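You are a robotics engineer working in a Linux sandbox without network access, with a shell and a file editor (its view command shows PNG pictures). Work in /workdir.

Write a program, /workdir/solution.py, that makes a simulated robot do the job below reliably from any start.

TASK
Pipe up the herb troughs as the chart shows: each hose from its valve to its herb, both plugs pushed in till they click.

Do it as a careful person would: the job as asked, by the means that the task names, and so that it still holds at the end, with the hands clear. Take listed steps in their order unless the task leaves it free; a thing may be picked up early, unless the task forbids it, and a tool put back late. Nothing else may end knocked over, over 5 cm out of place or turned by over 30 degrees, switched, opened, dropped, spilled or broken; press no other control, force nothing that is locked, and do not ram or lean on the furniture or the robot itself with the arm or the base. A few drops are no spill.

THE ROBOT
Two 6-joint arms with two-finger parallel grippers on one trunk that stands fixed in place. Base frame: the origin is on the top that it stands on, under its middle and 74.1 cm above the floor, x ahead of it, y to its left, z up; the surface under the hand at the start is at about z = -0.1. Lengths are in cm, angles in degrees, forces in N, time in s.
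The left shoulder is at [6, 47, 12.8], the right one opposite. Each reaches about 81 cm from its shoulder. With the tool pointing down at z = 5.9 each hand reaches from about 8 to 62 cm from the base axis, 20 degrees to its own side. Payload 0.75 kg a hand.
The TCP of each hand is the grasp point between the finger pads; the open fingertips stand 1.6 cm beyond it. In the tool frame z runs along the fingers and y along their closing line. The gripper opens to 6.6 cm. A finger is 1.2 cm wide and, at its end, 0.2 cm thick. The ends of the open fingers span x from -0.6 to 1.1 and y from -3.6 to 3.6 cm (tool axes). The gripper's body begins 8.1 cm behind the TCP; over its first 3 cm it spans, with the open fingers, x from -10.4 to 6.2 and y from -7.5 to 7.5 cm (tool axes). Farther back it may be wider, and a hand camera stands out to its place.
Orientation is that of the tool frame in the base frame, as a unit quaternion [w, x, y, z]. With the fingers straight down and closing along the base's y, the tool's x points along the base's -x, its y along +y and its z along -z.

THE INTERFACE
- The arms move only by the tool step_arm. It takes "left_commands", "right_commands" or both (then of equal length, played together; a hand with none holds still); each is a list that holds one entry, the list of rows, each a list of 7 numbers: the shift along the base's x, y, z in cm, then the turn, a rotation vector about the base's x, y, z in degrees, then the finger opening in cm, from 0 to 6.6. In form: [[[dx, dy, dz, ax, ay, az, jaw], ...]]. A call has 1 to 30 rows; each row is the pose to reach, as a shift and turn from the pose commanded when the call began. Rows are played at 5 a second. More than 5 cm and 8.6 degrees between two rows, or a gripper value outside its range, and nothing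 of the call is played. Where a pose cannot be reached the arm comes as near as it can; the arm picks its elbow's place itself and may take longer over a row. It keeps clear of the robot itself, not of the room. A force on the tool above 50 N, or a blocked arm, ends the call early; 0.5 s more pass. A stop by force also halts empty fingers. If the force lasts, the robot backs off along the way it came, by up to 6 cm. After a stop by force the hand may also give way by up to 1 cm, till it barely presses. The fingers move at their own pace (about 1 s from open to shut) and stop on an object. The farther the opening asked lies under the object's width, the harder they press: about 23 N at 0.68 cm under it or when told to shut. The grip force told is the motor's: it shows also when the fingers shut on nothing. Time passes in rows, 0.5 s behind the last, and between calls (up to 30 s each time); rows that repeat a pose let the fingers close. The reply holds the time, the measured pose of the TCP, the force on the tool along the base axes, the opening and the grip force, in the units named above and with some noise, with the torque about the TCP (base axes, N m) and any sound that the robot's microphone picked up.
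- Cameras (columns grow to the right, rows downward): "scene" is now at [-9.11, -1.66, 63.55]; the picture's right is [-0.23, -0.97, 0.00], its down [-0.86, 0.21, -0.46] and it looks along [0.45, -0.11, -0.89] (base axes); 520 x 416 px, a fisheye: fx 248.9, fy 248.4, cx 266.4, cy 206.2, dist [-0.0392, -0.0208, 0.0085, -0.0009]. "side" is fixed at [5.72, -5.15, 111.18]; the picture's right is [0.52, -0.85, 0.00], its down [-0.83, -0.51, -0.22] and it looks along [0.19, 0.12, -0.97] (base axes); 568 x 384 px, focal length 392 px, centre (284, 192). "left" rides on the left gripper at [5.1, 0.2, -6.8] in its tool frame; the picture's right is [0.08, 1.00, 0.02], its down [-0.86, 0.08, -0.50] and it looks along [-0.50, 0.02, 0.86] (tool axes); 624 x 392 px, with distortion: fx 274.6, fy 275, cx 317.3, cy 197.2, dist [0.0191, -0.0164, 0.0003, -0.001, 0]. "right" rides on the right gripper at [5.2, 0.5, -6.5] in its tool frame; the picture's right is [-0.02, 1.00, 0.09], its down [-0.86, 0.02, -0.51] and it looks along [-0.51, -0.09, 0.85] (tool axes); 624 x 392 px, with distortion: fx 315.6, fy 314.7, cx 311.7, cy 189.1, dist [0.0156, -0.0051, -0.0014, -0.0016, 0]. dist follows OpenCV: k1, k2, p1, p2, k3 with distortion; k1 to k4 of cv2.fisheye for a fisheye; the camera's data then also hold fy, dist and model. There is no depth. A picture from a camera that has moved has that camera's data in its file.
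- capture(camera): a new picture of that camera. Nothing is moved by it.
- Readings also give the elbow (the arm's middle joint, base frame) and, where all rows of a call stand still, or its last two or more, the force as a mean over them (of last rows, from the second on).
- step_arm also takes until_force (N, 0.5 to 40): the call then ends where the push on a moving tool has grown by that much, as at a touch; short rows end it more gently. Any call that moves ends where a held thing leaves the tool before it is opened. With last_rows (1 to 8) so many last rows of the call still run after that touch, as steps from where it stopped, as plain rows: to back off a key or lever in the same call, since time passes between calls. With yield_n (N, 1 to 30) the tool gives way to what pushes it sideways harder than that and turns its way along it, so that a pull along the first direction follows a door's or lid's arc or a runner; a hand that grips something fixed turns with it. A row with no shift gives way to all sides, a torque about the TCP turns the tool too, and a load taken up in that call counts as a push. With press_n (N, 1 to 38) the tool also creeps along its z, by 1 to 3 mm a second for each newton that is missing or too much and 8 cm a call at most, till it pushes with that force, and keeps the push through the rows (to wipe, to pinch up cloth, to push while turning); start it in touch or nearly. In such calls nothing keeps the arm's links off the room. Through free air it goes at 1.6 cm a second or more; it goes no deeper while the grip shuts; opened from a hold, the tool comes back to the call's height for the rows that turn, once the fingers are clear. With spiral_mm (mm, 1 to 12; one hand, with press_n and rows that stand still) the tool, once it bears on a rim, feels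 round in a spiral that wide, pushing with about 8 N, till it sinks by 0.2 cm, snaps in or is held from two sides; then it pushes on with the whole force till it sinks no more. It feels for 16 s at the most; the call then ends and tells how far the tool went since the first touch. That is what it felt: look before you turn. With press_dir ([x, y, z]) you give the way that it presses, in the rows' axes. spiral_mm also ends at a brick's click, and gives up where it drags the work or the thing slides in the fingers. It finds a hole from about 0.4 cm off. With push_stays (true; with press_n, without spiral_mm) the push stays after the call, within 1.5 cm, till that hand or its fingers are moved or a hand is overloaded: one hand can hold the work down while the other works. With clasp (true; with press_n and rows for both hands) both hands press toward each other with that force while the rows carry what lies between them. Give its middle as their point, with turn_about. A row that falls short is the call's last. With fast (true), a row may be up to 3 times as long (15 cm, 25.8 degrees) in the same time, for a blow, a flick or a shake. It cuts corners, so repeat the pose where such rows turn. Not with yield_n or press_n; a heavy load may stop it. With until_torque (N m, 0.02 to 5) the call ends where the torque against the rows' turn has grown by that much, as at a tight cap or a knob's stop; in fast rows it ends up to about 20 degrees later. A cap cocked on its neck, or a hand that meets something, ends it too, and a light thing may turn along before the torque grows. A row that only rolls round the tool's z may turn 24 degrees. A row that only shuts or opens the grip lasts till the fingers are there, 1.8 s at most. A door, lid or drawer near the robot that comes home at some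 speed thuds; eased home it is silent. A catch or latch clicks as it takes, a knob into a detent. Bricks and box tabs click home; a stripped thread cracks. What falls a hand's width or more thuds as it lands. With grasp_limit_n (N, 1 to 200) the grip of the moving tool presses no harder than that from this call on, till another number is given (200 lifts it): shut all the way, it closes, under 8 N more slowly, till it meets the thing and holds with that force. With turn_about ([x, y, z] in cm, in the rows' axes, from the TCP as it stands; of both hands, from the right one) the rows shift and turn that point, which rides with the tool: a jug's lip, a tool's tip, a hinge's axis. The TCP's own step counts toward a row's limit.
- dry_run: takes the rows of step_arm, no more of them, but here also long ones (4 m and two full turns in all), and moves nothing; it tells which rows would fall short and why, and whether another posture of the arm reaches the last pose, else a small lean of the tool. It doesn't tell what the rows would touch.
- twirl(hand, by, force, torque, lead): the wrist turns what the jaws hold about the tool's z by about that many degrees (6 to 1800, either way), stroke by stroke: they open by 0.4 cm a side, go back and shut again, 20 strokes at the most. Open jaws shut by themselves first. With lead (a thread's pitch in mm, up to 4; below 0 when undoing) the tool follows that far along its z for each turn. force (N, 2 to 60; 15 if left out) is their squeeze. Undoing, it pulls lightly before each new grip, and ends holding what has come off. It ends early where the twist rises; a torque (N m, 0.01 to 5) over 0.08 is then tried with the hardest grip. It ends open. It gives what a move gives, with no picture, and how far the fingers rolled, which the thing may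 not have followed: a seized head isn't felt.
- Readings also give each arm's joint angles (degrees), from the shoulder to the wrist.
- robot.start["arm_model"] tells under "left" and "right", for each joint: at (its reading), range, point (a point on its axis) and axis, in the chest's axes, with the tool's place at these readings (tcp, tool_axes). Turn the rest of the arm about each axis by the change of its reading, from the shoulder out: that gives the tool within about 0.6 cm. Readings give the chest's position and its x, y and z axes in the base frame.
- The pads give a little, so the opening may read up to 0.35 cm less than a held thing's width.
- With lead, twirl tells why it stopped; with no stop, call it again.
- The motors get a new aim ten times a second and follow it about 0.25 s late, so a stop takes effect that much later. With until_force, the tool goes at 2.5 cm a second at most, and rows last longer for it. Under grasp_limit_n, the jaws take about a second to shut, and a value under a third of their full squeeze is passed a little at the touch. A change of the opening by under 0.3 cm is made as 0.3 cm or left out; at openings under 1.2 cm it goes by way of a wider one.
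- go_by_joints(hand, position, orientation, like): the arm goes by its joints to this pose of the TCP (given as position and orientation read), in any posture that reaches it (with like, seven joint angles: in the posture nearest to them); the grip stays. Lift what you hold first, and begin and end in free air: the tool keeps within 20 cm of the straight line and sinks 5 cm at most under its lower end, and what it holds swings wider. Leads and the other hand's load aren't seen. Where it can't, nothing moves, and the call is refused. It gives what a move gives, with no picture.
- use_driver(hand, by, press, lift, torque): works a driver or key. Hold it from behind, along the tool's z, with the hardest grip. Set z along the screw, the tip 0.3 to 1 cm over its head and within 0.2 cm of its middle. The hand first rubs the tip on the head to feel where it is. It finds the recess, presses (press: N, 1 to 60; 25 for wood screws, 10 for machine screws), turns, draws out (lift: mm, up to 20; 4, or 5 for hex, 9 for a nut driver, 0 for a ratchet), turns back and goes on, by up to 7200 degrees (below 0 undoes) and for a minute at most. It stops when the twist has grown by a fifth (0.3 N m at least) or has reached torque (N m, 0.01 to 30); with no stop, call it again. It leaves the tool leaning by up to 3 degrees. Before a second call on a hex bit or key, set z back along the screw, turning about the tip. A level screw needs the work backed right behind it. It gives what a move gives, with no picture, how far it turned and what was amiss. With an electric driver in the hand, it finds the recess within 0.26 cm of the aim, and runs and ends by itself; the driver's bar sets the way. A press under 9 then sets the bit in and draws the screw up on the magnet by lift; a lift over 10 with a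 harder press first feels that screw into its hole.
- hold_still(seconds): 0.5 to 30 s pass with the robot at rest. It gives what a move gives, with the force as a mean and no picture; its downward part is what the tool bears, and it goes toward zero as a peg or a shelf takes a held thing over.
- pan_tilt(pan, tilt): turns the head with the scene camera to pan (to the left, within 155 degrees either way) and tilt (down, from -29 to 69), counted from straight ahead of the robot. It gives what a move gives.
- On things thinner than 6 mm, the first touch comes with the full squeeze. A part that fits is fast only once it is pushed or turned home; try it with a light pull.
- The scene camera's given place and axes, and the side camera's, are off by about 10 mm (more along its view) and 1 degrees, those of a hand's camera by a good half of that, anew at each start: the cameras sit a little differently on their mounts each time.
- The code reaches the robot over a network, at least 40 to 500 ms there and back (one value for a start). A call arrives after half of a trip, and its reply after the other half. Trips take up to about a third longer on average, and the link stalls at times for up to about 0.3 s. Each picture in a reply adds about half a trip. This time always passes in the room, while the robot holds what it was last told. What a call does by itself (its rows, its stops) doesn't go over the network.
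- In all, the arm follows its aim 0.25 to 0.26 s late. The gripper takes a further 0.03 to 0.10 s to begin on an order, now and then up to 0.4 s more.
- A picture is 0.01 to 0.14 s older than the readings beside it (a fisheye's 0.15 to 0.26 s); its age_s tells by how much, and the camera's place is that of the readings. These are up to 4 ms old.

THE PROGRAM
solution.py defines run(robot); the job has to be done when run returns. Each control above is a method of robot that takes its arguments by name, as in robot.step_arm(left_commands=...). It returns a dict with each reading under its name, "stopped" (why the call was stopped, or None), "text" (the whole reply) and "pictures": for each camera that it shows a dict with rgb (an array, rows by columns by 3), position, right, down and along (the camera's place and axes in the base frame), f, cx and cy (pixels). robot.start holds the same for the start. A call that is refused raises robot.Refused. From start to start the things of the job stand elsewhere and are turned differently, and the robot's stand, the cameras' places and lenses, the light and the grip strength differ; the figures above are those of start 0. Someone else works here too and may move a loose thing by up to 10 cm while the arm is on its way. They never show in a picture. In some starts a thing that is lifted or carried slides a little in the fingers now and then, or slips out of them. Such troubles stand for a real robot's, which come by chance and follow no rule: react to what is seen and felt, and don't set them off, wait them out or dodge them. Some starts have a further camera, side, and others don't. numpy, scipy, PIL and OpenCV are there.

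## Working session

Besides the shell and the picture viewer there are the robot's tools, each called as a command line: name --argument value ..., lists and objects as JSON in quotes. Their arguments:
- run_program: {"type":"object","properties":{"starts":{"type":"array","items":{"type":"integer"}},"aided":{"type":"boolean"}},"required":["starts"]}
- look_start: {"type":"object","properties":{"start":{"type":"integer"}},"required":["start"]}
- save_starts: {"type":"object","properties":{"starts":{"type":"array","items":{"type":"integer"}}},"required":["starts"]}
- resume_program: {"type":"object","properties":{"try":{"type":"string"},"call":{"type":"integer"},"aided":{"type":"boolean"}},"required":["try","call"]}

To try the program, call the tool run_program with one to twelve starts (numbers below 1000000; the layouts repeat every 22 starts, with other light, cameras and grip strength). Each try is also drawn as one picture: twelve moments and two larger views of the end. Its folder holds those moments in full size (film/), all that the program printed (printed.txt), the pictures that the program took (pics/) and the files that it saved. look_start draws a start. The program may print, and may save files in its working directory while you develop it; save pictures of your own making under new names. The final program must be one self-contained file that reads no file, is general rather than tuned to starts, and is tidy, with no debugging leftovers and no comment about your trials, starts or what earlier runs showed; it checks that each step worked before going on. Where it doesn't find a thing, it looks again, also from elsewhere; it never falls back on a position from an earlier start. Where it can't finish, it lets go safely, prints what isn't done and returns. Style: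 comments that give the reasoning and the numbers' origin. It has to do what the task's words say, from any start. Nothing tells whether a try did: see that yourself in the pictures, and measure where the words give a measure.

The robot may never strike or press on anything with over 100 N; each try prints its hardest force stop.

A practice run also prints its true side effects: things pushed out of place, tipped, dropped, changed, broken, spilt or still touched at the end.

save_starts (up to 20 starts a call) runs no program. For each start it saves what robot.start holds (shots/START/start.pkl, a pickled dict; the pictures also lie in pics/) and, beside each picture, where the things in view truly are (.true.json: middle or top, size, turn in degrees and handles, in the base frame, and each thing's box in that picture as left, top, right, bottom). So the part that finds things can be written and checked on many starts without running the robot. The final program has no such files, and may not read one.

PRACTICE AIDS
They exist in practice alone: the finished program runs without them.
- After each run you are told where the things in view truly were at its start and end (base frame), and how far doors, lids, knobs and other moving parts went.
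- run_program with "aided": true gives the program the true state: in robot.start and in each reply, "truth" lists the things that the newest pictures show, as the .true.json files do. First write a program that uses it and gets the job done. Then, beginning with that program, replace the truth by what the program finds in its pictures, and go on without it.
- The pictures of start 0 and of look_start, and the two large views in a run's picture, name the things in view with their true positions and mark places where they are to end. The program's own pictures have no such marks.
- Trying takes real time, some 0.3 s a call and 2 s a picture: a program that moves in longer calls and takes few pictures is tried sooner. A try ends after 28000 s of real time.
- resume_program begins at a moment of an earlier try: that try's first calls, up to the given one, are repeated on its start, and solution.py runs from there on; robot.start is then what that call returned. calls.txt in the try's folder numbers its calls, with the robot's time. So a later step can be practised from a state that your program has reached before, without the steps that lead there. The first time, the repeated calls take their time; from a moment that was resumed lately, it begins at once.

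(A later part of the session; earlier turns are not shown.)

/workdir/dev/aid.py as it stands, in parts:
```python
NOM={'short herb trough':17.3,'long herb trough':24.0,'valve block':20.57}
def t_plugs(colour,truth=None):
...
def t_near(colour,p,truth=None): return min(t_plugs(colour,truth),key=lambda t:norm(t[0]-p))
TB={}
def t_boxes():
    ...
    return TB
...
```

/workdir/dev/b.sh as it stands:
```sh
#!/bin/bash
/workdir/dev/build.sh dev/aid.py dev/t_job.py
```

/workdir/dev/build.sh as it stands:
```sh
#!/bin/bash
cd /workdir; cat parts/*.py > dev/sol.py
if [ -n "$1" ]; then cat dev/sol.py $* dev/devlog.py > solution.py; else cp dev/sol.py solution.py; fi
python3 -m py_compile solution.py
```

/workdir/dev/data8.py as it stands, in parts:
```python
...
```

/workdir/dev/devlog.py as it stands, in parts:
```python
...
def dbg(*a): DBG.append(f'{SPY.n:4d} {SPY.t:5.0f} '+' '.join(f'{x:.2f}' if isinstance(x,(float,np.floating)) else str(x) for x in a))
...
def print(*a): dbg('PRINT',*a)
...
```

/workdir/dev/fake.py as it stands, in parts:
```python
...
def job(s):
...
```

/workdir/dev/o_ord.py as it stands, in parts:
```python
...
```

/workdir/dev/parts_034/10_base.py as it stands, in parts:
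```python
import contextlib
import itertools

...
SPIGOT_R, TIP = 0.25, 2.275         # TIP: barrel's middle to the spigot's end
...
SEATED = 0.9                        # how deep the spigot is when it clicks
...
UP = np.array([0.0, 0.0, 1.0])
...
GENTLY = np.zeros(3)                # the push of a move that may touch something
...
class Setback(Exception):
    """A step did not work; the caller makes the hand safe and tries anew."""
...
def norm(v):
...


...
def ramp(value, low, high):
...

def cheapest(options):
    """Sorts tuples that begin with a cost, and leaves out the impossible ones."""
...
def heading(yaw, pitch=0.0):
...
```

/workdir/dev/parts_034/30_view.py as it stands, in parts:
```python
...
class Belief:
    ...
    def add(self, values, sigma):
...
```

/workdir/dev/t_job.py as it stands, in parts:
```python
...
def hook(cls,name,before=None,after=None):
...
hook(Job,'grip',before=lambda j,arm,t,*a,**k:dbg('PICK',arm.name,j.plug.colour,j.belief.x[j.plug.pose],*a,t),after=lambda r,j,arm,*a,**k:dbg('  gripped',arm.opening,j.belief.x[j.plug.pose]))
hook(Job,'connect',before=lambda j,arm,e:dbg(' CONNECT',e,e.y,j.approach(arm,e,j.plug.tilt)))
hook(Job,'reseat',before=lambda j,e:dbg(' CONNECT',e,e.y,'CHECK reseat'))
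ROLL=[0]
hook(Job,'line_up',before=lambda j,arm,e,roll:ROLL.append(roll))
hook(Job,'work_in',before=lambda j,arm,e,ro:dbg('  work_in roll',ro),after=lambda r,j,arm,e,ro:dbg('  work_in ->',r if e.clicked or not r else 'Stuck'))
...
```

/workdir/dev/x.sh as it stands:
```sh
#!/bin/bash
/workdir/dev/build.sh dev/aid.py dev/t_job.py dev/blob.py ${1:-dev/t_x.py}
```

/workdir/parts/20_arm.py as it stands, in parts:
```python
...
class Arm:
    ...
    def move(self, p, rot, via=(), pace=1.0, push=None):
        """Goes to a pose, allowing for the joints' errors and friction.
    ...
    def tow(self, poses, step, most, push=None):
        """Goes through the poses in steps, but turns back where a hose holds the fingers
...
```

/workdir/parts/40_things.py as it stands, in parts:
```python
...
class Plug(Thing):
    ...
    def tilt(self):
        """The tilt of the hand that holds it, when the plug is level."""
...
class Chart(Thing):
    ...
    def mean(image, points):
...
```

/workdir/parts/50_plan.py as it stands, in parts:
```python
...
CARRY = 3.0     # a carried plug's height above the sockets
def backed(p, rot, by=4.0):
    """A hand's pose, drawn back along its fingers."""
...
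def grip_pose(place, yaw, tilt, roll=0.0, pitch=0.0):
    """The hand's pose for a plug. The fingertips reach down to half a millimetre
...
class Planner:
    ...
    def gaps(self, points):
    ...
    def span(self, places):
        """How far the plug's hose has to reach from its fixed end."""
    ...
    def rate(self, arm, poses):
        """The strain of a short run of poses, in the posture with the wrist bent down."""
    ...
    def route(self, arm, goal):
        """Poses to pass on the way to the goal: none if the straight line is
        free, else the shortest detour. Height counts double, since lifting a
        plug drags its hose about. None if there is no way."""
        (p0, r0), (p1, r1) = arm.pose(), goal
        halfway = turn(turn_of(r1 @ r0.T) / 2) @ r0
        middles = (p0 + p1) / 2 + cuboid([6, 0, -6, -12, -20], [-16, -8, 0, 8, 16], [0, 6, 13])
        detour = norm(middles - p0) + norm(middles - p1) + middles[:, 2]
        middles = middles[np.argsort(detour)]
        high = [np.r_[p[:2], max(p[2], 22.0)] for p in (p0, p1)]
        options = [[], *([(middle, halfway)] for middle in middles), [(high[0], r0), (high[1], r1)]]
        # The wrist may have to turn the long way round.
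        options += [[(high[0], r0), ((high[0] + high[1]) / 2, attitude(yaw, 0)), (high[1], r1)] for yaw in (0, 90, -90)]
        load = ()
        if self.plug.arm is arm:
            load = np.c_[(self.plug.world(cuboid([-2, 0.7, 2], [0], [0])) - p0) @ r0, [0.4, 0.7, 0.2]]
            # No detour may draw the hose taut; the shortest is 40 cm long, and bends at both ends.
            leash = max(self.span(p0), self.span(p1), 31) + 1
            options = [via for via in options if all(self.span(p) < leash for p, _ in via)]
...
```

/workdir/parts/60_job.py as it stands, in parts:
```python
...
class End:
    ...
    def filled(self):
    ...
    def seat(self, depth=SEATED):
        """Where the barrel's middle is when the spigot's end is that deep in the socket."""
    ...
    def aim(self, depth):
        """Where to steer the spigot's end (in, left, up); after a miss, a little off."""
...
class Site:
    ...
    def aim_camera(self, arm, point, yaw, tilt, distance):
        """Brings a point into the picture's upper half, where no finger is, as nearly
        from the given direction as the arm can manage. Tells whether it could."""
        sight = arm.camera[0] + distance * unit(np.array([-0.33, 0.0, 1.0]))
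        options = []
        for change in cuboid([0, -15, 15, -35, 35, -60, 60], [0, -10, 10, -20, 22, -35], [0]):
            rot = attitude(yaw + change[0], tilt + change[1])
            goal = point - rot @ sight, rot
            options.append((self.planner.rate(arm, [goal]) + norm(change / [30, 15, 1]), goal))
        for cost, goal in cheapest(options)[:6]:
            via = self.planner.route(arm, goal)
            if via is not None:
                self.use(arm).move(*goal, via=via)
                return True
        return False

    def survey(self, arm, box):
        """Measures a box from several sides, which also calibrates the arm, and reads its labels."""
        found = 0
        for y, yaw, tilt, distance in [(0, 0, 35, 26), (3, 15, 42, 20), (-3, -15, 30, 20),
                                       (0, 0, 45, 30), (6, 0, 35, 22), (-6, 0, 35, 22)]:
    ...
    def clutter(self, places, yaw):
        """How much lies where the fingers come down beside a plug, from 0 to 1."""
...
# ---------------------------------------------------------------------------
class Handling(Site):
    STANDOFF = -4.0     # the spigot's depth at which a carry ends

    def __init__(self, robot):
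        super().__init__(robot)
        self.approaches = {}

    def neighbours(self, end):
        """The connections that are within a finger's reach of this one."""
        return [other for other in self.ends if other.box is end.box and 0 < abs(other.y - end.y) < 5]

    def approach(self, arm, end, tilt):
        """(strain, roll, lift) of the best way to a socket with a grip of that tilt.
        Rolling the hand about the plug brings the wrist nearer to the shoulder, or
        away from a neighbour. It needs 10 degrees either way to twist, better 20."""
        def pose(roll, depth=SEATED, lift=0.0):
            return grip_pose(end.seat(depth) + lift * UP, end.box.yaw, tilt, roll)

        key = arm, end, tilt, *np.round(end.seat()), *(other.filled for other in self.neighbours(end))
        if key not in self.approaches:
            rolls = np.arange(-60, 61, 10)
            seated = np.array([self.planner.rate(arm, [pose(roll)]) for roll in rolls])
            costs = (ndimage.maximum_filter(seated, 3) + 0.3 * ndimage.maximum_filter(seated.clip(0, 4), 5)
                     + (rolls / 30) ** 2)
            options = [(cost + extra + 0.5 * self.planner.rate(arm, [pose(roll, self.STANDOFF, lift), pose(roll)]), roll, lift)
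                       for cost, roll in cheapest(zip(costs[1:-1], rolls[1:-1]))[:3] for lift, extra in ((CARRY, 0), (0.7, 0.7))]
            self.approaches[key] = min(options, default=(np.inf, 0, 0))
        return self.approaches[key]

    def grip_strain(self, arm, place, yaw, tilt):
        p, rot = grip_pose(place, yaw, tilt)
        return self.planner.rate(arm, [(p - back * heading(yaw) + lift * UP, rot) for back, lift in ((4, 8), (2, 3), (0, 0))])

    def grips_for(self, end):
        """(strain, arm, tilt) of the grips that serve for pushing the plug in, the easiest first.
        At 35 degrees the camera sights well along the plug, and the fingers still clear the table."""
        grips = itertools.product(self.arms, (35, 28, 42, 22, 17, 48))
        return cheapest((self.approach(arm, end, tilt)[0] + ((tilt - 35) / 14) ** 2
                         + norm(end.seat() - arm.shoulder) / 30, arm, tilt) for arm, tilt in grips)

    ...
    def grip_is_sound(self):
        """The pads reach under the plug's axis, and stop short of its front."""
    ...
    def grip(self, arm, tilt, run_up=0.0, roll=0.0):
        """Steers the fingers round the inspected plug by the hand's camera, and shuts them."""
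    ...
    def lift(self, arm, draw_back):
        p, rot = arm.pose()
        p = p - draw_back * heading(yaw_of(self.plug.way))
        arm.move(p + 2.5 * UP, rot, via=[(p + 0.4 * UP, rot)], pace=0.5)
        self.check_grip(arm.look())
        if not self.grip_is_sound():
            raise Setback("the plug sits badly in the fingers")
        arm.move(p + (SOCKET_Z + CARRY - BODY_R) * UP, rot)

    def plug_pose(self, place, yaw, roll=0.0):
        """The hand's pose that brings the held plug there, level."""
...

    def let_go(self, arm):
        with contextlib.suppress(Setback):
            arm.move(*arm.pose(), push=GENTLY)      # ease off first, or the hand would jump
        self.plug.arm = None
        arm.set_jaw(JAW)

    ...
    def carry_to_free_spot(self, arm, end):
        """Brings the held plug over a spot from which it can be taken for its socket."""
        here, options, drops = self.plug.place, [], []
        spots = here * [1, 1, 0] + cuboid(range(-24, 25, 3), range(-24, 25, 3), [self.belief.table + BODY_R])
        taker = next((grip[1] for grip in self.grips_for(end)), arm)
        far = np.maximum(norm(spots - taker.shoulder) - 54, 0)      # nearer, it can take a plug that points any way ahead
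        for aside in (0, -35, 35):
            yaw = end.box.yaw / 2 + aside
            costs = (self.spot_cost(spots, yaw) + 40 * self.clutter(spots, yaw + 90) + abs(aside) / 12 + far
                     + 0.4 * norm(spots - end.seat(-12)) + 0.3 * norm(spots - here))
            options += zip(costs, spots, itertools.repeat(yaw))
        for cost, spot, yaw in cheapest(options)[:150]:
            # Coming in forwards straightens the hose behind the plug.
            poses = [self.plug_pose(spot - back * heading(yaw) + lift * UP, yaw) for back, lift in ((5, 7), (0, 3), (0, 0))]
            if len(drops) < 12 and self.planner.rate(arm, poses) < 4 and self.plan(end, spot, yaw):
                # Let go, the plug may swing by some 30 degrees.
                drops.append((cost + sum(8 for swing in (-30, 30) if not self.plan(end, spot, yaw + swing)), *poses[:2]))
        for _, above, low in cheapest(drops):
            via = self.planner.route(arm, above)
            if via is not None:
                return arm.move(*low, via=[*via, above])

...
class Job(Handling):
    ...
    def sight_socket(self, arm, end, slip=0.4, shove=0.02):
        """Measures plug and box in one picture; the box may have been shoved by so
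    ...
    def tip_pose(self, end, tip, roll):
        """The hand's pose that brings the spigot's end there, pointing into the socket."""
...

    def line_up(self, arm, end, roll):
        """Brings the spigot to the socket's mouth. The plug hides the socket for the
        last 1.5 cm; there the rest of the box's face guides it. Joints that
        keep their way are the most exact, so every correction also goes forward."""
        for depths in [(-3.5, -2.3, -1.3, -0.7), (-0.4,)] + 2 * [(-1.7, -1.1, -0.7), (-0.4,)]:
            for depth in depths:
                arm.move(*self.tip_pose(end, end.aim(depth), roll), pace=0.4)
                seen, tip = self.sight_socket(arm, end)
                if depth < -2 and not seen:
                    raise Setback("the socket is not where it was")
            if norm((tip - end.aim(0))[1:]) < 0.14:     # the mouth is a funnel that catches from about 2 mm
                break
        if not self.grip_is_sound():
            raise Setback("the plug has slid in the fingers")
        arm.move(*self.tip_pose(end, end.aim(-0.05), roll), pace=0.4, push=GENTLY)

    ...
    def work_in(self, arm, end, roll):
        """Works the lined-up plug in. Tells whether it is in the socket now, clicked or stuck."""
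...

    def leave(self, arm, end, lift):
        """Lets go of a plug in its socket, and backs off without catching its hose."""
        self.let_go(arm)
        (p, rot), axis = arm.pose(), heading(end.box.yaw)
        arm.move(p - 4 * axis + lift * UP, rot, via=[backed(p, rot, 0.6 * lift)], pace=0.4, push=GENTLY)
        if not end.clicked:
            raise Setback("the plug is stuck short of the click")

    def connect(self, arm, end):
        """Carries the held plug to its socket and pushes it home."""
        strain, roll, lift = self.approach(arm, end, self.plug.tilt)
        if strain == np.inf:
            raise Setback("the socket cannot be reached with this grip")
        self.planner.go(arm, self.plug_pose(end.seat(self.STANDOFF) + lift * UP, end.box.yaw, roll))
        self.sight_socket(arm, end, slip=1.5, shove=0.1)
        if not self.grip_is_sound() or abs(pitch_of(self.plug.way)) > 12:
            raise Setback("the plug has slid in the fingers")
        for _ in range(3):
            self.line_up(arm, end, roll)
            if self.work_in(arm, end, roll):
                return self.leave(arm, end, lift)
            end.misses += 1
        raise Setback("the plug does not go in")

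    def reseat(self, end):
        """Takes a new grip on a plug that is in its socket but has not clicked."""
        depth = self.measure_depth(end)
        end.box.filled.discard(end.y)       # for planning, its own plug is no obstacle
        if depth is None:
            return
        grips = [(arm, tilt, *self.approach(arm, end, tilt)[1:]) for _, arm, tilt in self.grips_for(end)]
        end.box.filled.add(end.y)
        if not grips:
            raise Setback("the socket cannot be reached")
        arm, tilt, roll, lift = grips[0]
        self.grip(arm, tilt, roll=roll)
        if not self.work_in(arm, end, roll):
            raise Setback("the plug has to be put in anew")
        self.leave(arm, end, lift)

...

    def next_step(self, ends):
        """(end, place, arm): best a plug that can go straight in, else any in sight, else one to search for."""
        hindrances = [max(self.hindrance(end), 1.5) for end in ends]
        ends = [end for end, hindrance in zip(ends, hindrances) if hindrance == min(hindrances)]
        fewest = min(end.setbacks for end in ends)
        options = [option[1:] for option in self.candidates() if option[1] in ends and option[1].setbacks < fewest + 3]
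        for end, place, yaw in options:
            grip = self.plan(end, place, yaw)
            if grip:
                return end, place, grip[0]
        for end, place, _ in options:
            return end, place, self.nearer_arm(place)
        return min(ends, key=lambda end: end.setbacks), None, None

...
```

```bash
cd /workdir && python3 - <<'E'
import sys; sys.path.insert(0,'dev'); from ed import *
sub(10,"import contextlib\n","import collections\nimport contextlib\n")
sub(60,'''class Handling(Site):
    STANDOFF = -4.0     # the spigot's depth at which a carry ends

''','''# The way to a socket: the hand's roll about the plug, and the spigot's depth and height where the carry ends.
Approach = collections.namedtuple("Approach", "strain roll standoff lift")


class Handling(Site):
''')
span(60,'    def approach(self','    def grip_strain','''    def approach(self, arm, end, tilt):
        """The best way to a socket with a grip of that tilt. Rolling the hand about
        the plug brings the wrist nearer to the shoulder, or away from a neighbour.
        It needs 10 degrees either way to twist, better 20."""
        def pose(roll, depth=SEATED, lift=0.0):
            return grip_pose(end.seat(depth) + lift * UP, end.box.yaw, tilt, roll)

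        def rated(cost, roll, standoff, lift):
            # The socket shows best from afar and above, but another box may stand there.
            cramped = 8 * ramp(self.planner.gaps(end.seat(standoff - TIP)[None])[0], 2.5, 0)
            strain = self.planner.rate(arm, [pose(roll, standoff, lift), pose(roll, standoff + 0.5), pose(roll)])
            return Approach(cost + 0.5 * strain + cramped + 0.7 * (4 + standoff) + 0.3 * (CARRY - lift), roll, standoff, lift)

        key = arm, end, tilt, *np.round(end.seat()), *(other.filled for other in self.neighbours(end))
        if key not in self.approaches:
            rolls = np.arange(-60, 61, 10)
            seated = np.array([self.planner.rate(arm, [pose(roll)]) for roll in rolls])
            costs = (ndimage.maximum_filter(seated, 3) + 0.3 * ndimage.maximum_filter(seated.clip(0, 4), 5)
                     + (rolls / 30) ** 2)
            options = [rated(cost, roll, standoff, lift) for cost, roll in cheapest(zip(costs[1:-1], rolls[1:-1]))[:3]
                       for standoff, lift in ((-4, CARRY), (-4, 0.7), (-2.3, 2))]
            self.approaches[key] = min(options, default=Approach(np.inf, 0, 0, 0))
        return self.approaches[key]

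''')
sub(60,"self.approach(arm, end, tilt)[0] +","self.approach(arm, end, tilt).strain +")
span(60,'    def line_up(self','        if not self.grip_is_sound():\n            raise Setback("the plug has slid in the fingers")\n        arm.move','''    def line_up(self, arm, end, approach):
        """Brings the spigot to the socket's mouth. The plug hides the socket for the
        last 1.5 cm; there the rest of the box's face guides it. Joints that
        keep their way are the most exact, so every correction also goes forward."""
        first = [approach.standoff + 0.5, *(depth for depth in (-2.3, -1.3, -0.7) if depth > approach.standoff + 0.5)]
        for depths in [first, (-0.4,)] + 2 * [(-1.7, -1.1, -0.7), (-0.4,)]:
            for depth in depths:
                arm.move(*self.tip_pose(end, end.aim(depth), approach.roll), pace=0.4)
                seen, tip = self.sight_socket(arm, end)
                if depth < -1.75 and not seen:
                    raise Setback("the socket is not where it was")
            if norm((tip - end.aim(0))[1:]) < 0.14:     # the mouth is a funnel that catches from about 2 mm
                break
''')
sub(60,"end.aim(-0.05), roll)","end.aim(-0.05), approach.roll)")
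sub(60,"def leave(self, arm, end, lift):","def leave(self, arm, end, approach):")
sub(60,"        arm.move(p - 4 * axis + lift * UP, rot, via=[backed(p, rot, 0.6 * lift)], pace=0.4, push=GENTLY)",
"        arm.move(p + approach.standoff * axis + approach.lift * UP, rot,\n                 via=[backed(p, rot, 0.6 * approach.lift)], pace=0.4, push=GENTLY)")
span(60,'        strain, roll, lift = self.approach','        self.sight_socket(arm, end, slip=1.5','''        approach = self.approach(arm, end, self.plug.tilt)
        if approach.strain == np.inf:
            raise Setback("the socket cannot be reached with this grip")
        goal = self.plug_pose(end.seat(approach.standoff) + approach.lift * UP, end.box.yaw, approach.roll)
        if not self.carry(arm, end, goal):
            raise Setback("there is no free way to the socket")
''')
sub(60,'''            self.line_up(arm, end, roll)
            if self.work_in(arm, end, roll):
                return self.leave(arm, end, lift)''','''            self.line_up(arm, end, approach)
            if self.work_in(arm, end, approach.roll):
                return self.leave(arm, end, approach)''')
sub(60,"*self.approach(arm, end, tilt)[1:])","self.approach(arm, end, tilt))")
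sub(60,'''        arm, tilt, roll, lift = grips[0]
        self.grip(arm, tilt, roll=roll)
        if not self.work_in(arm, end, roll):
            raise Setback("the plug has to be put in anew")
        self.leave(arm, end, lift)''','''        arm, tilt, approach = grips[0]
        self.grip(arm, tilt, roll=approach.roll)
        if not self.work_in(arm, end, approach.roll):
            raise Setback("the plug has to be put in anew")
        self.leave(arm, end, approach)''')
sub(60,'''    def let_go(self, arm):''','''    def carry(self, arm, end, goal):
        """Carries the held plug, if there is a free way; tells whether there was."""
        via = self.planner.route(arm, goal)
        if via is not None and not arm.tow([*via, goal], step=3, most=4 + end.setbacks):
            raise Setback("the plug's hose is caught")
        return via is not None

    def let_go(self, arm):''')
sub(60,'''            via = self.planner.route(arm, above)
            if via is not None:
                return arm.move(*low, via=[*via, above])''','''            if self.carry(arm, end, above):
                return arm.move(*low)''')
span(60,'''        options = []
        for end, place, yaw, ends in sighted:''','    def next_step','''        options = []
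        for end, place, yaw, ends in sighted:
            # Short carries disturb least, and a hose that is begun gets finished.
            effort = np.mean([norm(e.seat() - at) + 30 * self.clutter(at, way) for e, at, way, _ in sighted if e in ends])
            # Before its sockets a hose hangs in the air, where it bars the way to other plugs.
            hanging = np.array([e.seat(depth) for e in ends for depth in range(0, -13, -2)])
            barred = sum((ramp(norm((hanging - at)[:, :2]), 5.5, 2.5) * [35, 35, 35, 25, 15, 8, 5]).max()
                         for other, at, *_ in sighted if other not in ends)
            # While one plug is carried the other creeps towards the boxes and under
            # other hoses, so the one that has less room goes first.
            room = min(self.planner.gaps(place[None])[0], 12) - 25 * self.clutter(place, yaw) + 2 * end.box.is_trough
            cost = effort + barred + room + 25 * len(ends) + 12 * end.setbacks - 30 * end.pulled
            options.append((cost, end, place, yaw))
        return cheapest(options)

''')
sub(50,"options = [[], *([(middle, halfway)] for middle in middles), [(high[0], r0), (high[1], r1)]]",
"options = [[], *([(middle, halfway)] for middle in middles), [(p0 + 6 * UP, r0), (p1 + 6 * UP, r1)],\n                   [(high[0], r0), (high[1], r1)]]")
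sub('dev/t_job.py',"hook(Job,'line_up',before=lambda j,arm,e,roll:ROLL.append(roll))","hook(Arm,'tow',after=lambda r,a,poses,**k:r or dbg(' TUG',a.pose()[0],'short',float(norm(a.pose()[0]-poses[-1][0]))))")
sub('dev/t_job.py',"j.approach(arm,e,j.plug.tilt)))","np.array(j.approach(arm,e,j.plug.tilt))))")
E
dev/build.sh; cd dev; (python3 o_ord.py 0 1 6 9 11 13 > /tmp/a.txt &  python3 o_ord.py 15 17 19 21 2 3 > /tmp/b.txt; wait); cat /tmp/a.txt /tmp/b.txt; python3 - <<'E'
from fake import *
J=job(15); e=J.ends[5]
for g in J.grips_for(e): print(g[0],g[2],np.array(J.approach(g[1],e,g[2])))
print(J.planner.gaps(np.array([e.seat(d) for d in range(-9,0)])))
E
```

```text
0 b:2.1l35/10(h1.0,4/5) o:1.8r35/0(h0.1,3/4) r:3.4l28/30(h0.0,2/3) y:3.4l35/10(h0.0,2/2) w:2.2l35/0(h0.0,1/1) 18s
1 w:2.6l35/-10(h1.5,4/5) b:2.3l35/0(h0.8,3/4) r:4.2l42/40(h0.0,2/3) y:3.2l35/10(h0.0,2/2) o:4.7l42/-10(h0.0,1/1) 16s
6 o:1.9r35/0(h0.3,5/5) y:2.0l35/0(h0.2,4/4) r:1.9l35/0(h0.0,3/3) b:2.5l42/0(h0.0,2/2) w:2.4r42/0(h0.0,1/1) yl:7.8r35/30 19s
9 b:2.3r35/10(h0.5,4/5) r:3.0l35/-20(h0.0,3/4) y:2.7r42/0(h0.0,2/3) o:3.1r35/-20(h0.0,1/2) w:2.7r35/0(h0.0,1/1) 17s
11 b:2.0l35/0(h1.0,4/5) r:2.7l35/20(h0.0,3/4) y:3.2l35/10(h0.0,3/3) w:2.0l35/0(h0.0,2/2) o:2.0l35/0(h0.0,1/1) 18s
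13 r:1.6l35/0(h0.0,5/5) y:1.7l35/0(h0.0,4/4) b:1.8l35/0(h0.0,3/3) w:2.0r35/0(h0.0,2/2) o:1.9r35/0(h0.0,1/1) 21s
15 b:2.4r35/0(h0.9,4/5) r:1.7l35/0(h0.6,3/4) y:2.6l35/0(h0.0,2/3) o:3.3r35/-30(h0.0,1/2) w:3.5r35/-10(h0.0,1/1) rs:11.2l22/-20 18s
17 o:2.2l35/0(h0.3,2/5) r:13.4l22/40(h0.0,1/4) y:4.1l28/30(h0.0,1/3) b:2.7l35/20(h0.0,1/2) w:2.5l28/0(h0.0,1/1) 17s
19 b:6.5r28/-40(h0.0,3/5) y:3.2r35/-30(h0.0,3/4) r:2.4r35/-10(h0.0,3/3) w:NONE o:NONE 16s
21 b:2.5r42/0(h0.9,4/5) y:2.6r42/0(h0.4,3/4) r:3.4r48/0(h0.0,2/3) o:3.5r35/-30(h0.0,1/2) w:3.7r35/-10(h0.0,1/1) 17s
2 o:1.9r35/0(h0.1,5/5) y:2.3l35/0(h0.1,4/4) w:2.4r42/0(h0.5,3/3) r:1.9l35/0(h0.0,2/2) b:3.3l48/0(h0.0,1/1) 18s
3 w:2.2r35/-10(h1.1,5/5) b:2.2r35/0(h0.1,4/4) r:2.0l35/-10(h0.1,3/3) y:2.6r42/0(h0.0,2/2) o:3.7r42/-10(h0.0,1/1) 18s
11.199610953013458 22 [  8.7 -20.   -2.3   2. ]
12.281386903045693 17 [  8.99 -10.    -2.3    2.  ]
[0.   0.04 0.23 0.42 0.81 1.7  2.36 2.39 2.43]
```

```bash
cd /workdir && dev/b.sh && cd dev && cat > o_room.py <<'E'
from fake import *
J=job(19); k=int(sys.argv[1]); box=J.boxes[k]; x0=J.belief.x[box.pose].copy(); J.arms=J.arms[1:]
for dyaw in (-25,-12,0,12,25):
    row=[]
    for a in range(0,360,45):
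        J.belief.x[box.pose]=x0+[*(4.2*heading(a))[:2],dyaw]; J.approaches.clear(); J.block.filled.clear(); o=[]
        for e in J.ends[4:1:-1]:
            g=J.grips_for(e); o.append(f'{g[0][0]:.0f}' if g else '-'); e.box.filled.add(e.y)
        row.append(f"{a}:"+','.join(o))
    print(box.name,dyaw,*row,flush=True)
E
export OMP_NUM_THREADS=1; (python3 o_room.py 0 > /tmp/a.txt 2>&1 &) ; (python3 o_room.py 2 > /tmp/b.txt 2>&1 &); sleep 5; echo ok
```

```text
ok
```

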